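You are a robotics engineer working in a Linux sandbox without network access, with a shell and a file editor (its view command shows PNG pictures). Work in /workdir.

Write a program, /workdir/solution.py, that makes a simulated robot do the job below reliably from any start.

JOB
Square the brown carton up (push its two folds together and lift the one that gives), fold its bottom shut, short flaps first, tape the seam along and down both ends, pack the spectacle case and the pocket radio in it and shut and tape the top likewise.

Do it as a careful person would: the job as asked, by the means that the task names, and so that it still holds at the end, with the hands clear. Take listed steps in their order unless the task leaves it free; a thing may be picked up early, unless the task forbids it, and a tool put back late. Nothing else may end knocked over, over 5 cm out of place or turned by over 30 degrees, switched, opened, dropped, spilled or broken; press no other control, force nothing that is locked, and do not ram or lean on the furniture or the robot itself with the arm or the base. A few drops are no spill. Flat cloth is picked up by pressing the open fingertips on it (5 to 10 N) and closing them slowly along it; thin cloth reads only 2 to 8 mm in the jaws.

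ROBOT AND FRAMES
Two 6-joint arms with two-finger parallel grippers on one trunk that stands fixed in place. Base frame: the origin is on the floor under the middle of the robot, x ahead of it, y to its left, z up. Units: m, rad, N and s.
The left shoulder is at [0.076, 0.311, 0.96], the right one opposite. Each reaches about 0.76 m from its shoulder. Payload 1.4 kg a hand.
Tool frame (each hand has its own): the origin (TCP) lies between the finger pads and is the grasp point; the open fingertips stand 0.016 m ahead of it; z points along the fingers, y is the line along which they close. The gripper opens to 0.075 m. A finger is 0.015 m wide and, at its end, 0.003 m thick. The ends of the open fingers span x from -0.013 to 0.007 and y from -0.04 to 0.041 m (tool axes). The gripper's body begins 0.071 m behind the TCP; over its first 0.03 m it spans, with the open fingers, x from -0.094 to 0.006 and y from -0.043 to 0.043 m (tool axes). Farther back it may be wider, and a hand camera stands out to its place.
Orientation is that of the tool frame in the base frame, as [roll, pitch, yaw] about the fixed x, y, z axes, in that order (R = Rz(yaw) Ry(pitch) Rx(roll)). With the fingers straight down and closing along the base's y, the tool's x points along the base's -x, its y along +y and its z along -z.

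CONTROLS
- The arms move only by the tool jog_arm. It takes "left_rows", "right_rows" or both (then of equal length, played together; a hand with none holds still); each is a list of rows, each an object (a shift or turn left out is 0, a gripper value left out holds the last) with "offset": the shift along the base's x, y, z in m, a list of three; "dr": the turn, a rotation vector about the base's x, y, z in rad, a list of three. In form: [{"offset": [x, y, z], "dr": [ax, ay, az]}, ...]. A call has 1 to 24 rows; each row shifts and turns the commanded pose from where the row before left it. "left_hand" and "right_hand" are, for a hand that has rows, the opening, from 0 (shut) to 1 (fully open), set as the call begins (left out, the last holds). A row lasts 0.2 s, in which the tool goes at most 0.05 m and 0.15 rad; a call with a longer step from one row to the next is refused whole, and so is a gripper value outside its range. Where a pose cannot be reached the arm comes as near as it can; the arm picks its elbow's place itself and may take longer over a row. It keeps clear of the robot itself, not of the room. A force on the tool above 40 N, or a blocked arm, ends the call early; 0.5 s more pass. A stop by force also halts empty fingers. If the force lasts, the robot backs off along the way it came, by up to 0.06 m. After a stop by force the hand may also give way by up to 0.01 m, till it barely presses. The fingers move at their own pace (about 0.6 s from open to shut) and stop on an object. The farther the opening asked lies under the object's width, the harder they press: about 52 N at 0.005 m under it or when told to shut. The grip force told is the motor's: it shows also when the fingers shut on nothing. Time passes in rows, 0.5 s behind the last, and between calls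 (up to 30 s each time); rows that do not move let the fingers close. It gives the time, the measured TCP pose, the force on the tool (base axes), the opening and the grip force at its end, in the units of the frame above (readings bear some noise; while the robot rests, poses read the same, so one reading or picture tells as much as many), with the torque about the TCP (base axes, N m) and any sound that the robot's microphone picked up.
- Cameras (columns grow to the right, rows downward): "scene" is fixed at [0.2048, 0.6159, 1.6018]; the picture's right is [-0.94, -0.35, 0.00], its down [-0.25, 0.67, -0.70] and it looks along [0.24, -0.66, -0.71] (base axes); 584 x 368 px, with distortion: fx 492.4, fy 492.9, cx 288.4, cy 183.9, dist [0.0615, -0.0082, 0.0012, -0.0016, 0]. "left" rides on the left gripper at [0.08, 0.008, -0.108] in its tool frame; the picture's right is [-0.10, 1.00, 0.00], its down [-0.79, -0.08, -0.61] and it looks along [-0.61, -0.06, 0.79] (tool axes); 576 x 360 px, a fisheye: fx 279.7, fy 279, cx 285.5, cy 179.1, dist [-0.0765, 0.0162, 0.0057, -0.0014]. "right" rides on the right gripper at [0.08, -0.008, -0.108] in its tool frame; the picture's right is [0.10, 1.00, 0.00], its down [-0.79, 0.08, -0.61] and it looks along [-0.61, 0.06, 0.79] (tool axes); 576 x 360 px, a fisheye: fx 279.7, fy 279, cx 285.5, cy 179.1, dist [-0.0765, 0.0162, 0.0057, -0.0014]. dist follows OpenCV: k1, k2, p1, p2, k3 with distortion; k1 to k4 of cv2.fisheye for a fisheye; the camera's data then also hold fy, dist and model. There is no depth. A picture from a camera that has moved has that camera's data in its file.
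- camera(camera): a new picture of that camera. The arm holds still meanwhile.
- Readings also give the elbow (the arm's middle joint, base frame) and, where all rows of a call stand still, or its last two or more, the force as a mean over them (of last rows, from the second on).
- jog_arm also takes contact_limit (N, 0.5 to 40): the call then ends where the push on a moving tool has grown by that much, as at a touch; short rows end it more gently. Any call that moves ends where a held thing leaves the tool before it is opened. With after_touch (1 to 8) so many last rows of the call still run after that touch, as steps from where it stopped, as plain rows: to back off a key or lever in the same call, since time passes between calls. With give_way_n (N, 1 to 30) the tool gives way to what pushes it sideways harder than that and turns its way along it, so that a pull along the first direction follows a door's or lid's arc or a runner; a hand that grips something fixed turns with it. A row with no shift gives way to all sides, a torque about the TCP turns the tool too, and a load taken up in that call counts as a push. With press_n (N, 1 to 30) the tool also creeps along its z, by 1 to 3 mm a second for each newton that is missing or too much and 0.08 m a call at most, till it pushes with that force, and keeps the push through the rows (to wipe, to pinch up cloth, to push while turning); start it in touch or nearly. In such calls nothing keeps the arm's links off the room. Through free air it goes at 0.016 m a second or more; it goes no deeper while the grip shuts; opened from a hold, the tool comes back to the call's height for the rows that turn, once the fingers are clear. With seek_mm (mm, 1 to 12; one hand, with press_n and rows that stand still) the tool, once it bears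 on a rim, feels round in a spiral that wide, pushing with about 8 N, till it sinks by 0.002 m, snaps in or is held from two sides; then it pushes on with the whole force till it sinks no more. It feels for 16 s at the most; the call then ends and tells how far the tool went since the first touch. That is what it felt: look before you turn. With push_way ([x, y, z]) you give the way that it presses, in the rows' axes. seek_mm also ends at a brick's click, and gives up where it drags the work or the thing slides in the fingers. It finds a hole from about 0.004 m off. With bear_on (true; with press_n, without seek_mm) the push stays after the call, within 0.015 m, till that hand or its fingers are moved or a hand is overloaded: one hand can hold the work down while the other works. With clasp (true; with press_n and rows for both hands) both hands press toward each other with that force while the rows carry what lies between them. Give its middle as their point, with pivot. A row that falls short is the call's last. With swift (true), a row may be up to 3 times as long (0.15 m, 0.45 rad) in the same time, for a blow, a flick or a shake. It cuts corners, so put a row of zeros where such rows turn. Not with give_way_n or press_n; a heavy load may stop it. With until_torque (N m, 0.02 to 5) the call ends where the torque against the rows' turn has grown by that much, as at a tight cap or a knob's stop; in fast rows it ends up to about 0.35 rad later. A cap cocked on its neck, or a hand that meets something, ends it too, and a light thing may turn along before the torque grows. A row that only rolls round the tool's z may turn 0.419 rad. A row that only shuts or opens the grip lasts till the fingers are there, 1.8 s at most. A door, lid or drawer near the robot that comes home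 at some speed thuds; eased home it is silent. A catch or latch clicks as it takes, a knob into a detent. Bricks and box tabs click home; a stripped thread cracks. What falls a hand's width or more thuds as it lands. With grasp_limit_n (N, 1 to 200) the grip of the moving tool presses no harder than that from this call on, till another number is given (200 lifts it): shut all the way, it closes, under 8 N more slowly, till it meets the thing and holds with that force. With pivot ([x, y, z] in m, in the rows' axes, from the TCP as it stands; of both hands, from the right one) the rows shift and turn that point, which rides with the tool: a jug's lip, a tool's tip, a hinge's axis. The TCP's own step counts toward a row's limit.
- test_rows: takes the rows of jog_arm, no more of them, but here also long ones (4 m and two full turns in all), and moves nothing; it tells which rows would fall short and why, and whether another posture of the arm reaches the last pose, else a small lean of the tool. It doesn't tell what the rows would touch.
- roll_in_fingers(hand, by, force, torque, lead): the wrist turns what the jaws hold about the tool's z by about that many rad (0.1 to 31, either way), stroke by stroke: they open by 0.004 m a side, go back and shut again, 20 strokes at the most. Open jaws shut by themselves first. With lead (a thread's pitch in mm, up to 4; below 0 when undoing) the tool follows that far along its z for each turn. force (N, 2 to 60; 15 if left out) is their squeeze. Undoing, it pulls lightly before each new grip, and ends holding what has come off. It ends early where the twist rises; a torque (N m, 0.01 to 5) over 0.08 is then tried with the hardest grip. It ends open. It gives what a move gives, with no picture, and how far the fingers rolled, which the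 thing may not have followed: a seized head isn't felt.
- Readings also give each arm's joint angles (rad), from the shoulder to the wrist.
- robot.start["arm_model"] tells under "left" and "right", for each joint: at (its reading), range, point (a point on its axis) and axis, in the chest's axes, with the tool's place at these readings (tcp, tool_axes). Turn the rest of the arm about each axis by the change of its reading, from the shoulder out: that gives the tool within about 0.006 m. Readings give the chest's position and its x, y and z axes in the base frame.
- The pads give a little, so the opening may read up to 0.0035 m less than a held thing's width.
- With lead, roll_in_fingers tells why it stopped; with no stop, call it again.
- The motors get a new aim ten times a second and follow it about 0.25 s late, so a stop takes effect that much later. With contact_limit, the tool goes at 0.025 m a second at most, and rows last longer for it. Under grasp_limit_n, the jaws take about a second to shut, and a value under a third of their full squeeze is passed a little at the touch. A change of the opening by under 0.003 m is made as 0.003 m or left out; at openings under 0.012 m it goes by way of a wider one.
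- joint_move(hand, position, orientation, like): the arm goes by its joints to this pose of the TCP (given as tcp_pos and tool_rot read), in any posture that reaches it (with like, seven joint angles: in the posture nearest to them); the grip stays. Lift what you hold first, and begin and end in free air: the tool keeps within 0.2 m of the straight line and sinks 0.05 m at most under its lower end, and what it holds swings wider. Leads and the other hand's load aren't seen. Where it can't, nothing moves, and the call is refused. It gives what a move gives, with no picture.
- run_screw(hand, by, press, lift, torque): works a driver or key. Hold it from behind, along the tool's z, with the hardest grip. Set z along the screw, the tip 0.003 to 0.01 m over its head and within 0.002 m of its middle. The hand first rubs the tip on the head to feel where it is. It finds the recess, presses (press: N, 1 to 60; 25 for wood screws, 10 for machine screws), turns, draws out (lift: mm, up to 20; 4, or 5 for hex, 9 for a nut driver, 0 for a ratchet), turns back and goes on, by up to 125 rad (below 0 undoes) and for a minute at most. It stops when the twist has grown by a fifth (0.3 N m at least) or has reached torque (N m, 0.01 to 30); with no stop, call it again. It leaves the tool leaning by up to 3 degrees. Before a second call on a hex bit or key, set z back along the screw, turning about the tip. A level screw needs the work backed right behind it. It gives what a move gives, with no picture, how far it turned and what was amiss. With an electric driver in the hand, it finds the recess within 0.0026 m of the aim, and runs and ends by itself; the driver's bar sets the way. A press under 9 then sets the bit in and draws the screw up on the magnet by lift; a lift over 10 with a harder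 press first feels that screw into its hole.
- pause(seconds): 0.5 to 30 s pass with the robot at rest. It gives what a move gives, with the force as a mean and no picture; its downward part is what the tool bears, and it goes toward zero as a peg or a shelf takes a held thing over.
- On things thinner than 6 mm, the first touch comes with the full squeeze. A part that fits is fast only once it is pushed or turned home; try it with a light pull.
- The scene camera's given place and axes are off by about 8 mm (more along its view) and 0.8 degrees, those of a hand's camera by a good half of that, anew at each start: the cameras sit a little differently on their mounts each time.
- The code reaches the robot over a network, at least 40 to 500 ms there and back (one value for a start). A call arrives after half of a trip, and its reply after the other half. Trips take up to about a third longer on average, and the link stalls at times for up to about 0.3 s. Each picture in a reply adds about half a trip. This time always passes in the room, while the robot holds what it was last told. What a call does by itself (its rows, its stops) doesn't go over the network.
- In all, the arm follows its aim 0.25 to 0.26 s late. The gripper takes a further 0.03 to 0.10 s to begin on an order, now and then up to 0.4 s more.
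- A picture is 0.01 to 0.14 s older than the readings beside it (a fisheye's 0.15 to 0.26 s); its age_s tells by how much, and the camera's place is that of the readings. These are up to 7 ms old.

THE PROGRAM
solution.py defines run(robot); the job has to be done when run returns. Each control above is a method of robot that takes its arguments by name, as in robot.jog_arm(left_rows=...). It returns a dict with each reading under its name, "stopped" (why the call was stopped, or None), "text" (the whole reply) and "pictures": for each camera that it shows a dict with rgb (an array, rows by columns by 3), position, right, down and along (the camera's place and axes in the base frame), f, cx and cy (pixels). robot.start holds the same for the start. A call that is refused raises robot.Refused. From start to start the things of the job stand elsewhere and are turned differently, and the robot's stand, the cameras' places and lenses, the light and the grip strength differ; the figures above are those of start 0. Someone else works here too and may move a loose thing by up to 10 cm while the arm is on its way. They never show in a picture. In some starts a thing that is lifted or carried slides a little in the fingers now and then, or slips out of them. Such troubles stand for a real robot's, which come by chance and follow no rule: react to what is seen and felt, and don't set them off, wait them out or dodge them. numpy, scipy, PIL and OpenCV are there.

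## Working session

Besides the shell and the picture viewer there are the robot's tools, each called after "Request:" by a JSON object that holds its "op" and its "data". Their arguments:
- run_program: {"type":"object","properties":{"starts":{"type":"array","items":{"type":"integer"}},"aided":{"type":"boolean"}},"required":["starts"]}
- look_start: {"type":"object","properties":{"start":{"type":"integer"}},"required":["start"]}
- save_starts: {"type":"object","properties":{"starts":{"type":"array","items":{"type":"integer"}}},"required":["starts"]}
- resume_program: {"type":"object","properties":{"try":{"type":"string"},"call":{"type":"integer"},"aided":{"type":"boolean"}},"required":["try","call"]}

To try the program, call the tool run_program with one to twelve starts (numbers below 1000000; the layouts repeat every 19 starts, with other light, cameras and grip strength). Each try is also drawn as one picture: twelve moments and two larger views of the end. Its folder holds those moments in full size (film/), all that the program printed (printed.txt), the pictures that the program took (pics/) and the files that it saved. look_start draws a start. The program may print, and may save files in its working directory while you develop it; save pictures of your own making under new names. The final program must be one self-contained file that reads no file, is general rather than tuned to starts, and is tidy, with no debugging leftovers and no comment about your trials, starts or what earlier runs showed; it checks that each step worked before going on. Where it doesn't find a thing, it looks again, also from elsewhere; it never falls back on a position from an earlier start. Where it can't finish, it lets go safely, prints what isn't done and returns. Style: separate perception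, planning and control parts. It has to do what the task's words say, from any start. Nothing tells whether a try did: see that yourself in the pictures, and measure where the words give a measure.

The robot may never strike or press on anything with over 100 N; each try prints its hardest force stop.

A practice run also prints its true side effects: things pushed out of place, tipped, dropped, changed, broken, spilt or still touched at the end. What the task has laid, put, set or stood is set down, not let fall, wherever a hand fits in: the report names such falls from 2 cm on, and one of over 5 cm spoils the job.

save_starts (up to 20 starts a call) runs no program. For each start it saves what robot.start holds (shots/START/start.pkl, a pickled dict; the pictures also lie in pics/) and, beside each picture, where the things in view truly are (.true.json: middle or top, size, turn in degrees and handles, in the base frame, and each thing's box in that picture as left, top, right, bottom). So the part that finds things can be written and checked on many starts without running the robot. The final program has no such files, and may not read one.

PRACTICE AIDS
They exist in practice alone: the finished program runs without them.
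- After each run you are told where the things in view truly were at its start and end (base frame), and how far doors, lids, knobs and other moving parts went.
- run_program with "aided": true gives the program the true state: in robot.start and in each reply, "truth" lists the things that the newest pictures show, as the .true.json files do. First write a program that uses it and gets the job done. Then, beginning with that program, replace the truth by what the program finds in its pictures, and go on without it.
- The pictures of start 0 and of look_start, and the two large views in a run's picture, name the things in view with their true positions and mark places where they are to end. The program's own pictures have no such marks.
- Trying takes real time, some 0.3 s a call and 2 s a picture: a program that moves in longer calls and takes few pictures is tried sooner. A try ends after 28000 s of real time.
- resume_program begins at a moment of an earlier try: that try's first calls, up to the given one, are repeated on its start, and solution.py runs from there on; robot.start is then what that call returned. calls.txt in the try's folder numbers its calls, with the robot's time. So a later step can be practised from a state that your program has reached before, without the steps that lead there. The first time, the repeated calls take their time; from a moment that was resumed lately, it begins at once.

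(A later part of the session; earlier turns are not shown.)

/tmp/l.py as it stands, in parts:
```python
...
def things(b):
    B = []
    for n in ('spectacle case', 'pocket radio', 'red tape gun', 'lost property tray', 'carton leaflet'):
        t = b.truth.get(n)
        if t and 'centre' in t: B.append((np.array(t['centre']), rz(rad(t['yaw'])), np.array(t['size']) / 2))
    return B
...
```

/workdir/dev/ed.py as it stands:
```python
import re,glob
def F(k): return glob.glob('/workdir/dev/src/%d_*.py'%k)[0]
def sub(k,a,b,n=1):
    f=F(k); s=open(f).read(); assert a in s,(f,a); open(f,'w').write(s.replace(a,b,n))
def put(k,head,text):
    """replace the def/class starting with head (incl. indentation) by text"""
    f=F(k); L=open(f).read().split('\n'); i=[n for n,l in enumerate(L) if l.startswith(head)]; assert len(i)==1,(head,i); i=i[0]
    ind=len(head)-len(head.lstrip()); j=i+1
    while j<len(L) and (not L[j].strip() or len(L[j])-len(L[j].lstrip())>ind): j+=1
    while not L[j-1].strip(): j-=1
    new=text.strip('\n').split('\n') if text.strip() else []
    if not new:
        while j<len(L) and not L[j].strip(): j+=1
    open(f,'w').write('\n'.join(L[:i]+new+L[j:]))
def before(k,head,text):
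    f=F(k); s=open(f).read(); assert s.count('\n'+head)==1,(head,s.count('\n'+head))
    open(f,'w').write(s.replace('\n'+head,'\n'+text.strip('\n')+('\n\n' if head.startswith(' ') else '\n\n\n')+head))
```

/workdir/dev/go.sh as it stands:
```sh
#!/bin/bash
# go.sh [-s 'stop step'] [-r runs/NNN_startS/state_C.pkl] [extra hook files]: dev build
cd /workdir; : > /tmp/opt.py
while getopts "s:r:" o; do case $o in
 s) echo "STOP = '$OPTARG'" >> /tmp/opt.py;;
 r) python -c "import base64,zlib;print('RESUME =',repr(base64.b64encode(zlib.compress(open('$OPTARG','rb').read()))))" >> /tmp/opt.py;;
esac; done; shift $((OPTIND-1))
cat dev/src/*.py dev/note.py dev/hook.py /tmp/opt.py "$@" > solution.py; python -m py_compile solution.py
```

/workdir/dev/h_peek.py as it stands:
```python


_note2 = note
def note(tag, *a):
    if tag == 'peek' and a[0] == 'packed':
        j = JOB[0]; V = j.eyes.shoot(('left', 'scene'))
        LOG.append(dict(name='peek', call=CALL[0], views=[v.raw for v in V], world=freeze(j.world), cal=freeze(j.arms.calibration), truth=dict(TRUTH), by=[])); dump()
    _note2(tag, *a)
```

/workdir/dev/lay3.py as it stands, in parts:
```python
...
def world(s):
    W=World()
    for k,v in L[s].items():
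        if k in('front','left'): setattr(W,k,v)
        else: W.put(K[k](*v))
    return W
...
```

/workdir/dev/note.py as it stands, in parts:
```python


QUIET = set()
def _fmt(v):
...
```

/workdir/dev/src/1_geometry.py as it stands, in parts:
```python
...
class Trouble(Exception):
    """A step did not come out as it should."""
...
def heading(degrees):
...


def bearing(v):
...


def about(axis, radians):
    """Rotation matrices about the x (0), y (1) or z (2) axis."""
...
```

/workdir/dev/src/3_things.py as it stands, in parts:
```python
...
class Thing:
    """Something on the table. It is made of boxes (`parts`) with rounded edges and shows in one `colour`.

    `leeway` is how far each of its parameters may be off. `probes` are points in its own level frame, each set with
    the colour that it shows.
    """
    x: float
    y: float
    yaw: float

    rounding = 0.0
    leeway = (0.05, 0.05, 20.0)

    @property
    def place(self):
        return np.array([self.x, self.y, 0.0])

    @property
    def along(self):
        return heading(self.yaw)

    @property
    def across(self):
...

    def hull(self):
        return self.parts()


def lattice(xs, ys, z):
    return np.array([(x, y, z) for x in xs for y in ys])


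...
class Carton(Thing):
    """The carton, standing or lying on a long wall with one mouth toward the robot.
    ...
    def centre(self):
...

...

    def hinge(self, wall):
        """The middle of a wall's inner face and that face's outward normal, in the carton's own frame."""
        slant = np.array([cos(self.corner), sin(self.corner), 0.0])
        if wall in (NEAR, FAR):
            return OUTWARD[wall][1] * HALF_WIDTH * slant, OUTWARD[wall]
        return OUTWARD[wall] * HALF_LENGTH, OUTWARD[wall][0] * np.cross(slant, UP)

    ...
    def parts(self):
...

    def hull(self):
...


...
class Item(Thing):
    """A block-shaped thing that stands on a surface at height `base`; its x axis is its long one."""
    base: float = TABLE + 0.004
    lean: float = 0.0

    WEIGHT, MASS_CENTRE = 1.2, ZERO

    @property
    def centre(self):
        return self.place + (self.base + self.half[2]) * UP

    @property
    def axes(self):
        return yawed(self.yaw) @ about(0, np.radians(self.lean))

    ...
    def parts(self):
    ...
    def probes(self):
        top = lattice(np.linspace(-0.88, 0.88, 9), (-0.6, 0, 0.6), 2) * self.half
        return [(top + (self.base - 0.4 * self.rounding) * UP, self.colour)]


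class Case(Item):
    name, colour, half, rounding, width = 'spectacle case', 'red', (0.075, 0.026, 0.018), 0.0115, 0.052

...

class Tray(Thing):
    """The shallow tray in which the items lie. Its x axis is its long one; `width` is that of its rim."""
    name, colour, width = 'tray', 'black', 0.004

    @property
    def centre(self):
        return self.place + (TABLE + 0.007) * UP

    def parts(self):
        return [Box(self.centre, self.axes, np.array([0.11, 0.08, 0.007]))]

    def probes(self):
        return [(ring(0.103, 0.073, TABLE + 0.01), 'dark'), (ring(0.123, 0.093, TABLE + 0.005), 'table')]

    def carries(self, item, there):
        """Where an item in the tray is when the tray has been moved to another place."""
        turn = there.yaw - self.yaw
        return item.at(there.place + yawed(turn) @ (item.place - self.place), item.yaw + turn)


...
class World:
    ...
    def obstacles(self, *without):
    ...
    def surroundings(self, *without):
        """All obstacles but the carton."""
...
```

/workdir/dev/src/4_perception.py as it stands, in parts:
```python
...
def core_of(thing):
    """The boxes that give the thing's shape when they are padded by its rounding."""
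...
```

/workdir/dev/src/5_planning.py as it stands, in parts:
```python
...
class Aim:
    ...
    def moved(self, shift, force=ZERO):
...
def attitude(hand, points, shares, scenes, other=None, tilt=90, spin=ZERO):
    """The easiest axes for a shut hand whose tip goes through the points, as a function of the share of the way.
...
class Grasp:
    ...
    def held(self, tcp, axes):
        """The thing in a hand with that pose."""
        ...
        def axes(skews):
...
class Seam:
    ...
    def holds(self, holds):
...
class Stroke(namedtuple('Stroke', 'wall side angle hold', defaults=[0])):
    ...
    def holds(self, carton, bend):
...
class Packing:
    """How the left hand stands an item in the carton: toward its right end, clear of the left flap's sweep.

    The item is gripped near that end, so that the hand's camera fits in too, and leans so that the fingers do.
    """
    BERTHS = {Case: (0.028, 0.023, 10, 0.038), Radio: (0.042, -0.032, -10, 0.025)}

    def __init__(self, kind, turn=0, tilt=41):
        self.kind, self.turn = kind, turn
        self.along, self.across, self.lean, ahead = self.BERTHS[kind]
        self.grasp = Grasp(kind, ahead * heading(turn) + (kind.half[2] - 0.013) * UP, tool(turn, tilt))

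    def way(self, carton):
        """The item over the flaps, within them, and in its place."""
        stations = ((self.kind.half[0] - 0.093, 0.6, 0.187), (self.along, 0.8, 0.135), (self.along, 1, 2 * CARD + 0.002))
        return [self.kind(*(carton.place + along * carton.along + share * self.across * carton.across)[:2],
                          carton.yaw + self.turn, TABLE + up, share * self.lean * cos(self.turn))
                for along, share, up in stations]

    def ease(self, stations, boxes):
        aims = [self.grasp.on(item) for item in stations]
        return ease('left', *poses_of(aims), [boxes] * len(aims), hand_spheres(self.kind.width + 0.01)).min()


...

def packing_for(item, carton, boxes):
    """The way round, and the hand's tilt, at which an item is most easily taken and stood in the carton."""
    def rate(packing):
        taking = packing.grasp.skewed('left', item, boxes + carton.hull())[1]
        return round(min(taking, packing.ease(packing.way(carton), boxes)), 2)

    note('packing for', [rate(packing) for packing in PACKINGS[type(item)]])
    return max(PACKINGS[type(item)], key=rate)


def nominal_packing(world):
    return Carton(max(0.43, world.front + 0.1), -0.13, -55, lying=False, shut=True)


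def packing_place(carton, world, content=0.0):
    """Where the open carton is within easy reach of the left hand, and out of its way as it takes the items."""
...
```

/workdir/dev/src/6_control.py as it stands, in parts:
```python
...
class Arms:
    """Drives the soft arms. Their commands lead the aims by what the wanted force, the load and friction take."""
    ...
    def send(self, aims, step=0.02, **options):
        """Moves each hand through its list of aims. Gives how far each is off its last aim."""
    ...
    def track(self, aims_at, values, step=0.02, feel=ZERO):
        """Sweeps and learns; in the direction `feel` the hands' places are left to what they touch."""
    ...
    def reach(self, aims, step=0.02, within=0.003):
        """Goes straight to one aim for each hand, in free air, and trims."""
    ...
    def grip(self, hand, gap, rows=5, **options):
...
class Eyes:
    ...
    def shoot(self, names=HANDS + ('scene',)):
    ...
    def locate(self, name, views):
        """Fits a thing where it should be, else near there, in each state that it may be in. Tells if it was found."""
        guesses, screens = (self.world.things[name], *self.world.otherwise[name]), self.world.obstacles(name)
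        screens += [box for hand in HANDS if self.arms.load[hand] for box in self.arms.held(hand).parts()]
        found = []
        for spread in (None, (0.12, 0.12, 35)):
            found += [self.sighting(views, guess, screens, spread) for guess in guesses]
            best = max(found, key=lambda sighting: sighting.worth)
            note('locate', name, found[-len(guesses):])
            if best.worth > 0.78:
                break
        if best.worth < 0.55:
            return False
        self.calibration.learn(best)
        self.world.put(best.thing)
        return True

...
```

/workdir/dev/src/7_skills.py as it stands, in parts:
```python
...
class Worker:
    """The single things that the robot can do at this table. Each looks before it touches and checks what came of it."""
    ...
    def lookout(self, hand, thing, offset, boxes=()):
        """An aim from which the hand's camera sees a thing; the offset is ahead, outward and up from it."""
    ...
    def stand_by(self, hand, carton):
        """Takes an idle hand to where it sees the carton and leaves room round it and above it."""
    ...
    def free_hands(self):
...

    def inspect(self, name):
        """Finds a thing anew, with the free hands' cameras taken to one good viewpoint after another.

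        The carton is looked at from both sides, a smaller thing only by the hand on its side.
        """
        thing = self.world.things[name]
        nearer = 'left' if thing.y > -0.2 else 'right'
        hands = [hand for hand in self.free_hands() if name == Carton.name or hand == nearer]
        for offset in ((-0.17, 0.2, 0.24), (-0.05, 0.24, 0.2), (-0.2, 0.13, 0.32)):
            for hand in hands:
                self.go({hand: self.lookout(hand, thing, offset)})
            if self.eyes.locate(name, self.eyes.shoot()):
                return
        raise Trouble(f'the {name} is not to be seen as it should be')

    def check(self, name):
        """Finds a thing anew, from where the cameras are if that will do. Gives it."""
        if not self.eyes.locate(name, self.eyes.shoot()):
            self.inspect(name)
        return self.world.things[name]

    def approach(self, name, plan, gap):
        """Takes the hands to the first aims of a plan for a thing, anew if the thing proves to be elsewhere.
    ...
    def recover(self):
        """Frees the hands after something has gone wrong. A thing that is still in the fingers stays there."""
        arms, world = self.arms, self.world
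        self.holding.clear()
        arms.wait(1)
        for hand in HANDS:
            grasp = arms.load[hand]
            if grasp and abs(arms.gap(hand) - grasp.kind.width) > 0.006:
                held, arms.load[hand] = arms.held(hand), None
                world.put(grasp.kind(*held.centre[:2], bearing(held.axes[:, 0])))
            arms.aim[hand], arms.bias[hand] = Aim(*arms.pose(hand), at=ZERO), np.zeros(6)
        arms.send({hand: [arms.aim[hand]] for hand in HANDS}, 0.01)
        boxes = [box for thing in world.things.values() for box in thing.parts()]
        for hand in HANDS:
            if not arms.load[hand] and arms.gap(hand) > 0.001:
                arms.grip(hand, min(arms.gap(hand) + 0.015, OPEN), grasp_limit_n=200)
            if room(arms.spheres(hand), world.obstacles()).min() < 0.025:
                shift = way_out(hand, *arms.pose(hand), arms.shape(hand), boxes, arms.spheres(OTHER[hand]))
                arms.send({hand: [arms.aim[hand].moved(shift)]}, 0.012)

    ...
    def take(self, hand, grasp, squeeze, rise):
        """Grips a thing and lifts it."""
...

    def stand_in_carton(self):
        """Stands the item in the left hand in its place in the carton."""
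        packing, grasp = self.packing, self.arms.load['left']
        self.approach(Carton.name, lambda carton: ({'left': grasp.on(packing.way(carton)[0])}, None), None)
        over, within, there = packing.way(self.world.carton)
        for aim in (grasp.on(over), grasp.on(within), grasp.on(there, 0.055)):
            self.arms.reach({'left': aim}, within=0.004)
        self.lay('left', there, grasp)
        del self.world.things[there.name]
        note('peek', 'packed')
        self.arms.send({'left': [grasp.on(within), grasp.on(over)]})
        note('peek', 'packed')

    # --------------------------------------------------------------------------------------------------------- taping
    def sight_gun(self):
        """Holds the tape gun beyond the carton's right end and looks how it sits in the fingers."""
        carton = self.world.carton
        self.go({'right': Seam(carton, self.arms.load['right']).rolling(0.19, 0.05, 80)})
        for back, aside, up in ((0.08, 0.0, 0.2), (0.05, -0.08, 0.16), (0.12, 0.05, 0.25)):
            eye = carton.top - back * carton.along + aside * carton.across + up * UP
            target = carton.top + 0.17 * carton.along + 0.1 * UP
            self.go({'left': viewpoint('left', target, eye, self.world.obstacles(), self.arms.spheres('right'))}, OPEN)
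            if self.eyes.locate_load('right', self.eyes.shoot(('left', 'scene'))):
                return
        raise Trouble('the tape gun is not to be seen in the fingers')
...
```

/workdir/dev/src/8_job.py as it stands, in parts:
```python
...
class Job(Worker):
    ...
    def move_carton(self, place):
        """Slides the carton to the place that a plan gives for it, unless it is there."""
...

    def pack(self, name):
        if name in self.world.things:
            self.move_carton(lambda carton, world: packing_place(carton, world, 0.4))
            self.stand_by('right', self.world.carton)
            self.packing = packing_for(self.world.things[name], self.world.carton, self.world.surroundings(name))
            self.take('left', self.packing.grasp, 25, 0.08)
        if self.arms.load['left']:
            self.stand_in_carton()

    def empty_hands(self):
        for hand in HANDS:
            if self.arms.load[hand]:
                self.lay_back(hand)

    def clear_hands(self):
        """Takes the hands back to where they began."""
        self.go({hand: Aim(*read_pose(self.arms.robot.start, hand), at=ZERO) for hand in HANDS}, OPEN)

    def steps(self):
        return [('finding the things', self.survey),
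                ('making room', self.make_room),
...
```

View /tmp/a.png

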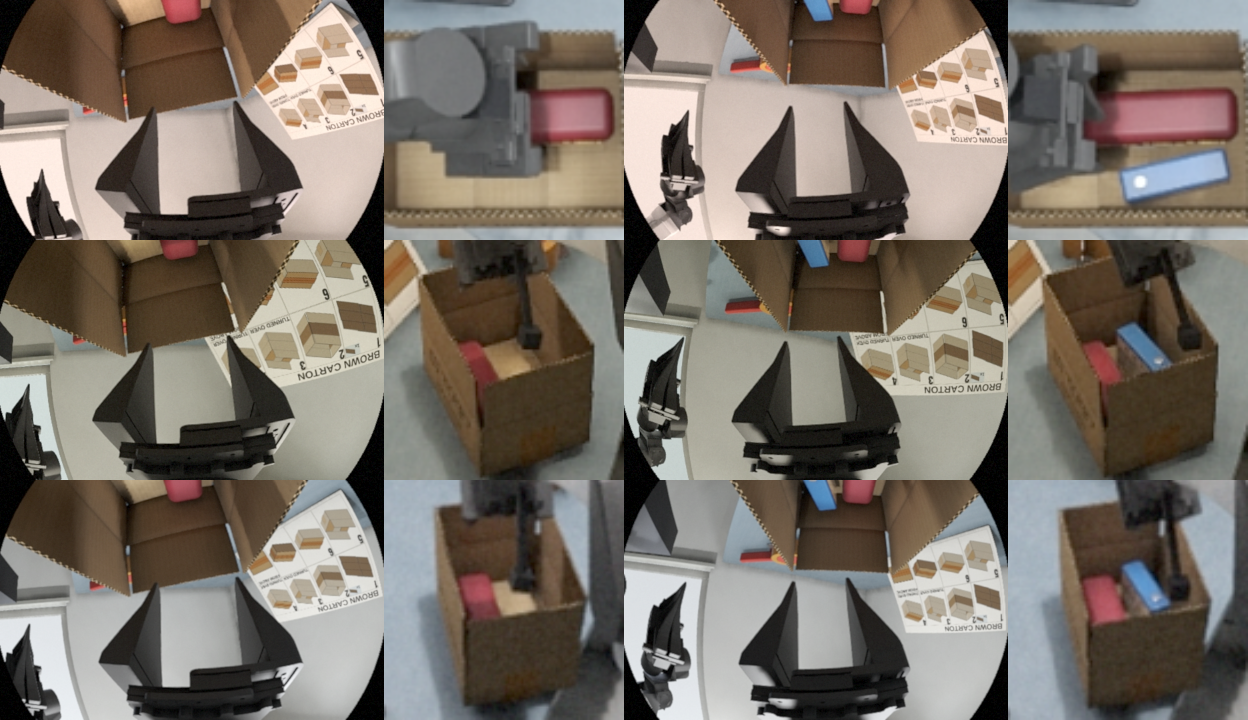

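```bash
cd /workdir/dev; cat > /tmp/e.py <<'E'
from ed import *
sub(3,'''    `leeway` is how far each of its parameters may be off. `probes` are points in its own level frame, each set with
    the colour that it shows.''','''    `leeway` is how far each of its parameters may be off, `roaming` how far round its place it is sought. `probes` are
    points in its own level frame, each set with the colour that it shows.''')
sub(3,"    leeway = (0.05, 0.05, 20.0)\n\n    @property\n    def place","    leeway, roaming = (0.05, 0.05, 20.0), (0.12, 0.12, 35)\n\n    @property\n    def place")
sub(3,'''    def hull(self):
        return self.parts()
''','''    def hull(self):
        return self.parts()

    def fallen(self):
        """The other states that the thing may be in after it has slipped out of the fingers here."""
        return ()
''')
sub(3,'''    def hinge(self, wall):''','''    def holds(self, thing):
        return not self.lying and (np.abs((thing.place - self.place) @ self.axes[:, :2]) < (HALF_LENGTH, HALF_WIDTH)).all()

    def hinge(self, wall):''')
sub(3,"    WEIGHT, MASS_CENTRE = 1.2, ZERO\n","    WEIGHT, MASS_CENTRE, roaming = 1.2, ZERO, (0.2, 0.2, 90)\n")
sub(3,'''        return [(top + (self.base - 0.4 * self.rounding) * UP, self.colour)]
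''','''        return [(top + (self.base - 0.4 * self.rounding) * UP, self.colour)]

    def fallen(self):
        return [kind(self.x, self.y, self.yaw) for kind in Item.__subclasses__() if kind.name == self.name]
''')
before(3,'class Tray','''
class FlatRadio(Item):
    name, colour, half, rounding, width = 'pocket radio', 'blue', (0.05, 0.0285, 0.015), 0.004, 0.057
''')
sub(5,"BERTHS = {Case: (0.028, 0.023, 10, 0.038), Radio: (0.042, -0.032, -10, 0.025)}","BERTHS = {Case: (0.03, 0.025, 10, 0.038), Radio: (0.042, -0.032, -10, 0.025), FlatRadio: (0.042, -0.034, -16, 0.025)}")
sub(5,"ahead * heading(turn) + (kind.half[2] - 0.013) * UP","ahead * heading(turn) + max(kind.half[2] - 0.013, 0.023 - kind.half[2]) * UP")
before(5,'def nominal_packing','''
def is_berthed(item, carton):
    """Whether an item in the carton is out of the left flap's sweep; the case must also leave room for the radio."""
    core = core_of(item)[0]
    corners = (core.centre + lattice((-1, 1), (-1, 1), 1) * core.half @ core.axes.T - carton.centre) @ carton.axes
    from_hinge = np.hypot(corners[:, 0] + HALF_LENGTH, HINGE_HEIGHT[LEFT] - corners[:, 2]).min() - item.rounding
    return from_hinge > FLAP - 0.007 and (not isinstance(item, Case) or corners[:, 1].min() - item.rounding > -0.024)


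def drawing_for(item, carton, boxes):
    """The hand, and its aim as a function of the share of the way, for a fingertip that draws an item to its berth."""
    lead = 0.55 * item.half[0]
    start = item.centre + lead * np.sign(item.along @ carton.along) * item.along + item.half[2] * UP
    goal = carton.place + carton.axes @ [HALF_LENGTH - item.half[0] + lead, 1.2 * Packing.BERTHS[type(item)][1], start[2]]
    stations = ((0, 0.14), (0, 0.07), (0, 0.004), (1, 0.004), (1, 0.07), (1, 0.14))
    points, shares = [start + share * (goal - start) + up * UP for share, up in stations], [at[0] for at in stations]
    found = {hand: attitude(hand, points, shares, [boxes + carton.parts()] * len(points)) for hand in HANDS}
    hand = max(HANDS, key=lambda hand: found[hand][1])
    return hand, lambda share: Aim(start + share * (goal - start), found[hand][0](share))
''')
sub(6,'''        guesses, screens = (self.world.things[name], *self.world.otherwise[name]), self.world.obstacles(name)
''','''        guesses, screens = (self.world.things[name], *self.world.otherwise[name]), self.world.surroundings(name)
        screens += self.world.carton.parts() if name != Carton.name else []
''')
sub(6,"for spread in (None, (0.12, 0.12, 35)):","for spread in (None, guesses[0].roaming):")
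put(7,'    def inspect','''
    def inspect(self, name):
        """Finds a thing anew, with the free hands' cameras taken to one good viewpoint after another.

        The carton is looked at from both sides, a smaller thing by the hand on its side, an item also in the carton.
        """
        thing, carton = self.world.things[name], self.world.carton
        nearer = 'left' if thing.y > -0.2 or carton.holds(thing) else 'right'
        hands = [hand for hand in self.free_hands() if name == Carton.name or hand == nearer]
        outlooks = [(thing, offset) for offset in ((-0.17, 0.2, 0.24), (-0.05, 0.24, 0.2), (-0.2, 0.13, 0.32))]
        if isinstance(thing, Item) and carton.shut:
            inward = [(carton, (-0.03, 0.03, 0.27)), (carton, (-0.01, 0.0, 0.32))]
            outlooks = inward + outlooks if carton.holds(thing) else outlooks + inward
        for target, offset in outlooks:
            for hand in hands:
                self.go({hand: self.lookout(hand, target, offset)})
            if self.eyes.locate(name, self.eyes.shoot()):
                return self.world.things[name]
        raise Trouble(f'the {name} is not to be seen as it should be')
''')
put(7,'    def check','''
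    def check(self, name):
        """Finds a thing anew, from where the cameras are if that will do. Gives it."""
        return self.world.things[name] if self.eyes.locate(name, self.eyes.shoot()) else self.inspect(name)
''')
sub(7,'''                self.inspect(name)
                confirmed = self.world.things[name]
''','''                confirmed = self.inspect(name)
''')
sub(7,'''                world.put(grasp.kind(*held.centre[:2], bearing(held.axes[:, 0])))
''','''                thing = grasp.kind(*held.centre[:2], bearing(held.axes[:, 0]))
                world.put(thing, *thing.fallen())
''')
put(7,'    def stand_in_carton','''
    def stand_in_carton(self):
        """Stands the item in the left hand in its place in the carton."""
        packing, grasp = self.packing, self.arms.load['left']
        self.approach(Carton.name, lambda carton: ({'left': grasp.on(packing.way(carton)[0])}, None), None)
        over, within, there = packing.way(self.world.carton)
        for aim in (grasp.on(over), grasp.on(within), grasp.on(there, 0.055)):
            self.arms.reach({'left': aim}, within=0.004)
        self.lay('left', there, grasp)
        self.world.put(replace(there, lean=0.0), *there.fallen())
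        self.arms.send({'left': [grasp.on(within), grasp.on(over)]})

    def draw_to_berth(self, item):
        """Draws an item that lies in the carton to its berth under a fingertip."""
        hand, aim = drawing_for(item, self.world.carton, self.world.surroundings(item.name))
        self.stand_by(OTHER[hand], self.world.carton)
        self.go({hand: aim(0).moved(0.14 * UP)}, 0.0)
        for up in (0.14, 0.07, 0.012):
            self.arms.reach({hand: aim(0).moved(up * UP)}, within=0.005)
        for share in (0, 0.25, 0.5, 0.75, 1, 1):
            self.arms.track(lambda _: {hand: aim(share).moved(ZERO, -4 * UP)}, range(2), 0.008, UP)
        self.arms.send({hand: [aim(1).moved(up * UP) for up in (0, 0.02, 0.14)]})
        self.world.put(item, *item.fallen())
''')
put(8,'    def pack','''
    def pack(self, name):
        if name in self.world.things and self.world.otherwise[name]:
            self.check(name)
        if name in self.world.things and not self.world.carton.holds(self.world.things[name]):
            self.move_carton(lambda carton, world: packing_place(carton, world, 0.4))
            self.stand_by('right', self.world.carton)
            self.packing = packing_for(self.world.things[name], self.world.carton, self.world.surroundings(name))
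            self.take('left', self.packing.grasp, 25, 0.08)
        if self.arms.load['left']:
            self.stand_in_carton()
        for drawings_left in (2, 1, 0):
            item = self.inspect(name)
            if not self.world.carton.holds(item):
                raise Trouble(f'the {name} is not in the carton')
            if is_berthed(item, self.world.carton) or not drawings_left:
                break
            self.draw_to_berth(item)
        del self.world.things[name]
''')
E
PYTHONPATH=. python /tmp/e.py; cat > h_drop.py <<'E'


# test aid: lets the item go at a chosen moment
_note4 = note; DROPS = dict(DROPS) if 'DROPS' in globals() else {}
_reach, _sic = Arms.reach, Worker.stand_in_carton
def drop(arms):
    arms.grip('left', 0.075); raise Trouble('test drop')
def sic_(self):
    how = DROPS.get(self.packing.kind.name)
    if how == 'early':
        del DROPS[self.packing.kind.name]; a = self.arms.aim['left']
        self.arms.send({'left': [Aim(a.point, a.axes @ about(2, 0.6), at=a.at)]}); drop(self.arms)
    _sic(self)
def reach_(self, aims, *a, **k):
    _reach(self, aims, *a, **k); g = self.load['left']
    if g and DROPS.get(g.kind.name) == 'over' and sys._getframe(1).f_code.co_name == 'stand_in_carton':
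        del DROPS[g.kind.name]; drop(self)
Arms.reach, Worker.stand_in_carton = reach_, sic_
MOST = 6
E
echo "DROPS={'spectacle case':'over','pocket radio':'early'}" > /tmp/d.py; sed -i "s/if tag == 'peek' and a\[0\] == 'packed'/if False/" h_peek.py; ./go.sh -s 'taping the top' -r runs/078_start9/state_374.pkl /tmp/d.py dev/h_drop.py
```

```text
(no output)
```

Request:
{"op": "resume_program", "data": {"try": "078_start9", "call": 374, "aided": true}}

```text
start 9: the program ran to its end; ended at 1097 s after 248 calls; force stops 0; side effects: found case was dropped, not set down; picture: runs/081_start9/film.png
truly, at the start (base frame, m): brown carton middle [0.42, -0.101, 0.737], turned -86.0 degrees; spectacle case middle [0.501, 0.217, 0.757], turned 129.0 degrees; brown carton inside top [0.381, -0.104, 0.813], turned -86.0 degrees; pocket radio middle [0.452, 0.283, 0.77], turned -145.0 degrees; brown carton front bottom flap middle [0.336, -0.107, 0.737], turned to 0.0 degrees (shut 90.0, open 0.0); brown carton left bottom flap middle [0.338, -0.072, 0.743], turned to 0.0 degrees (shut 90.0, open 0.0); brown carton back bottom flap middle [0.347, -0.257, 0.746], turned to 0.0 degrees (shut 90.0, open 0.0); brown carton left wall middle [0.418, -0.066, 0.743], turned to 2.0 degrees (shut 90.0, open 0.0); brown carton back wall middle [0.43, -0.251, 0.746], turned to 178.0 degrees (shut 90.0, open 0.0); brown carton left top flap middle [0.497, -0.061, 0.743], turned to 0.0 degrees (shut 90.0, open 0.0); brown carton front top flap middle [0.504, -0.096, 0.737], turned to 0.0 degrees (shut 90.0, open 0.0); brown carton back top flap middle [0.514, -0.245, 0.746], turned to 0.0 degrees (shut 90.0, open 0.0); lost property tray middle [0.477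, 0.249, 0.742], turned 127.0 degrees
truly, at the end (base frame, m): brown carton middle [0.522, -0.047, 0.782], turned -43.0 degrees; spectacle case middle [0.521, -0.095, 0.76], turned 53.0 degrees; pocket radio middle [0.479, -0.156, 0.757], turned 135.0 degrees; brown carton back top flap middle [0.436, -0.136, 0.852], turned to 51.1 degrees (shut 90.0, open 0.0); brown carton front top flap middle [0.502, -0.067, 0.854], turned to 47.6 degrees (shut 90.0, open 0.0); brown carton left top flap middle [0.415, -0.052, 0.819], turned to 97.8 degrees (shut 90.0, open 0.0); brown carton right top flap middle [0.522, -0.153, 0.826], turned to 87.0 degrees (shut 90.0, open 0.0); brown carton back wall middle [0.416, -0.158, 0.782], turned to 90.0 degrees (shut 90.0, open 0.0); brown carton left wall middle [0.387, -0.026, 0.782], turned to 90.0 degrees (shut 90.0, open 0.0); brown carton right wall middle [0.55, -0.179, 0.782], turned to 90.0 degrees (shut 90.0, open 0.0); brown carton front bottom flap middle [0.495, -0.074, 0.737], turned to 90.0 degrees (shut 90.0, open 0.0); brown carton right bottom flap middle [0.522, -0.153, 0.74], turned to 89.7 degrees (shut 90.0, open 0.0); carton leaflet middle [0.723, -0.155, 0.868], turned -104.0 degrees; red tape gun middle [0.442, -0.461, 0.764], turned 37.0 degrees; lost property tray middle [0.473, 0.251, 0.742], turned 127.0 degrees
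truly, parts that move: brown carton front bottom flap turns from 90 (shut) to 0 (open) degrees: 0 at the start, -2.2 to 90.5 on the way, 90 at the end; brown carton left bottom flap turns from 90 (shut) to 0 (open) degrees: 0 at the start, 0 to 160.1 on the way, 89.7 at the end; brown carton back bottom flap turns from 90 (shut) to 0 (open) degrees: 0 at the start, -9 to 90.5 on the way, 90 at the end; brown carton left wall turns from 90 (shut) to 0 (open) degrees: 2 at the start, 2 to 135 on the way, 90 at the end; brown carton back wall turns from 90 (shut) to 0 (open) degrees: 178 at the start, 45 to 178 on the way, 90 at the end; brown carton left top flap turns from 90 (shut) to 0 (open) degrees: 0 at the start, -1.5 to 161.7 on the way, 97.8 at the end; brown carton front top flap turns from 90 (shut) to 0 (open) degrees: 0 at the start, -7.2 to 82.7 on the way, 47.6 at the end; brown carton back top flap turns from 90 (shut) to 0 (open) degrees: 0 at the start, -1.6 to 89.1 on the way, 51.1 at the end
#374 packing the    #394 heard thud
#394 TROUBLE ['pack', 'sic_', 'stand_in_carton', 'reach_', 'drop']
Trouble: test drop.
  #405 look NO 0.38/14.6,0.38/14.6 0.00/70.7,0.00/70.7 spec(0.421 -0.100 -53.8) ERR 9 -9 z0.761 y-0.8 t0 
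#432 packing the  #445 TROUBLE ['pack', 'sic_', 'drop']
Trouble: test drop.
#490 folding the  #622 taping the t end #622 t=1096 cpu=26
```

```bash
cd /workdir; grep -v "^fold\|^crease\|^clasp\|^strokes\|^peek\|^STEP" runs/081_start9/detail.txt | cut -c1-170 | head -60
```

```text
#374 t=674 packing the spectacle case
packing for (-0.24 -1.13 0.35 -2.01 0.55 -2.16)
packing for (-0.23 -0.8 0.47 -0.99 0.21 -1.31)
place packing_place 0.97 (0.417 -0.115 -55.1) 0.887
packing for (0.33 -0.8 0.47 -0.99 0.21 -1.31)
  #380 look ok 0.93/5.0 spec(0.510 0.219 36.9) ERR 9 2 z0.757 y-2.1 t0 
gap 0.0523
  #391 look ok 0.93/4.7 C(0.418 -0.122 -53.7 up c90.1 [0, 2, 1, -1]) ERR 6 -1 z0.782 y-0.4 t90 c=87 b:95/95/90/90 t:-1/1/-1/1
  #394 heard thud
#394 TROUBLE ['pack', 'sic_', 'stand_in_carton', 'reach_', 'drop']
  #401 look ok 0.95/4.6 C(0.420 -0.123 -54.0 up c90.2 [0, 3, 1, 0]) ERR 8 -2 z0.782 y-0.7 t90 c=88 b:90/90/90/90 t:-1/1/-1/1
  #405 look NO 0.38/14.6,0.38/14.6 0.00/70.7,0.00/70.7 spec(0.421 -0.100 -53.8) ERR 9 -9 z0.761 y-0.8 t0 
  #410 look ok 0.87/5.7,0.87/5.7 spec(0.422 -0.095 -53.4) ERR 10 -4 z0.761 y-0.4 t0 
  #415 look ok 0.87/5.9 spec(0.422 -0.095 -53.5) ERR 10 -4 z0.761 y-0.5 t0 
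attitude left 0.474 (-4.67 -9.24 3.28)
attitude right 0.889 (-1.62 -7.31 1.53)
  #432 look ok 0.50/7.1,0.50/7.1 0.86/7.2,0.86/7.2 spec(0.467 -0.141 -52.1) ERR 9 -12 z0.760 y-1.1 t0 
#432 t=760 packing the pocket radio
packing for (-0.24 -1.13 0.35 -2.01 0.55 -2.16)
place packing_place 0.994 (0.426 -0.129 -54.9) 0.976
packing for (0.09 -1.13 0.55 -2.01 0.55 -2.16)
  #438 look ok 0.59/5.5 0.59/5.5 pock(0.467 0.277 32.7) ERR 15 -6 z0.770 y-2.3 t0 
gap 0.0296
#445 TROUBLE ['pack', 'sic_', 'drop']
  #452 look ok 0.88/5.0 C(0.419 -0.122 -53.4 up c90.2 [0, 0, -1, 0]) ERR 7 -1 z0.782 y-0.1 t90 c=88 b:-/90/-/- t:-1/1/-1/1
  #456 look ok 0.00/70.7,0.00/70.7,0.00/70.7 0.51/5.7,0.51/5.7,0.74/5.2 pock(0.465 0.378 35.7) ERR 13 3 z0.750 y-0.3 t90 
packing for (-0.23 -1.98 0.52 -2.11 0.55 -2.24)
place packing_place 0.998 (0.43 -0.129 -54.8) 0.972
packing for (0.3 -1.98 0.55 -2.11 0.55 -2.24)
  #462 look ok 0.64/5.1 0.64/5.1 pock(0.465 0.378 35.7) ERR 13 3 z0.750 y-0.3 t90 
gap 0.0605
  #472 look ok 0.95/4.3 C(0.423 -0.127 -53.9 up c90.3 [-1, 3, 1, 0]) ERR 11 -6 z0.782 y-0.6 t90 c=88 b:-/90/90/90 t:-1/1/-1/1
  #490 look ok 0.63/5.8,0.45/6.2,0.74/5.8 0.64/5.8,0.31/6.4,0.74/5.8 pock(0.418 -0.196 -54.1) ERR 9 -15 z0.757 y-2.1 t90 
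#490 t=855 folding the top shut
place folding_place 0.998 (0.42 -0.13 -80.1) 0.599
attitude left 1.32 [0 0 0]
attitude right 1.32 (-1.35 2.02 -1.77)
  #497 look ok 0.80/4.1 C(0.416 -0.130 -52.2 up c90.3 [-2, -1, -1, 0]) ERR 6 -5 z0.782 y0.6 t90 c=88 b:90/90/90/- t:-1/1/-1/0
  #510 look ok 0.76/4.3,0.50/4.4 0.76/4.3,0.76/4.3 C(0.417 -0.127 -81.7 up c90.3 [-5, -2, -1, 0]) ERR 6 -7 z0.782 y-0.2 t90 c=88 b:90/90/90/90 t:-1/1/-1/0
attitude left 0.649 (20.3 9.17 -25)
attitude right 0.502 (-5.18 1.46 6.44)
attitude left 0.486 (19.1 2.22 19.8)
attitude right 0.502 (-5.18 1.46 6.44)
  #517 look ok 0.79/4.0 C(0.417 -0.124 -81.4 up c90.3 [-5, -1, -2, 0]) ERR 7 -4 z0.782 y0.1 t90 c=88 b:90/90/90/- t:-1/1/-1/0
creasing 0.445 74
creasing 0.524 84
  #560 look ok 0.95/4.0 C(0.419 -0.116 -81.7 up c90.3 [92, 88, -2, 33]) ERR 8 -3 z0.782 y-0.5 t90 c=88 b:90/90/90/90 t:98/82/34/0
  #578 look ok 0.88/3.9 C(0.412 -0.120 -82.5 up c90.3 [92, 88, 32, 25]) ERR 8 -5 z0.782 y-0.4 t90 c=90 b:90/90/90/90 t:98/85/26/32
place taping_place 0.325 (0.471 -0.112 -46.8) -4.68
attitude left 1.32 [0 0 0]
attitude right 0.484 (11.3 -5.62 -8.35)
  #585 look ok 0.88/3.8 C(0.410 -0.122 -82.5 up c90.3 [92, 88, 31, 25]) ERR 6 -7 z0.782 y-0.5 t90 c=90 b:90/90/90/90 t:98/85/26/32
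  #599 look ok 0.88/3.9,0.09/5.3 C(0.475 -0.107 -44.6 up c90.3 [92, 87, 30, 27]) ERR 7 -6 z0.782 y-0.9 t90 c=90 b:90/90/90/90 t:98/85/26/32
attitude left 1.32 (-0.0356 -0.07 0.176)
attitude right 1.32 [0 0 0]
  #606 look ok 0.89/3.9 C(0.474 -0.105 -44.5 up c90.3 [92, 87, 32, 25]) ERR 6 -4 z0.782 y-0.7 t90 c=90 b:90/90/90/90 t:98/85/26/32
  #622 look ok 0.86/4.0,0.83/4.0 C(0.477 -0.106 -43.8 up c90.3 [92, 87, 49, 47]) ERR 8 -4 z0.782 y-0.6 t90 c=90 b:-/90/90/90 t:98/87/48/51
#622 t=1096 taping the top
```

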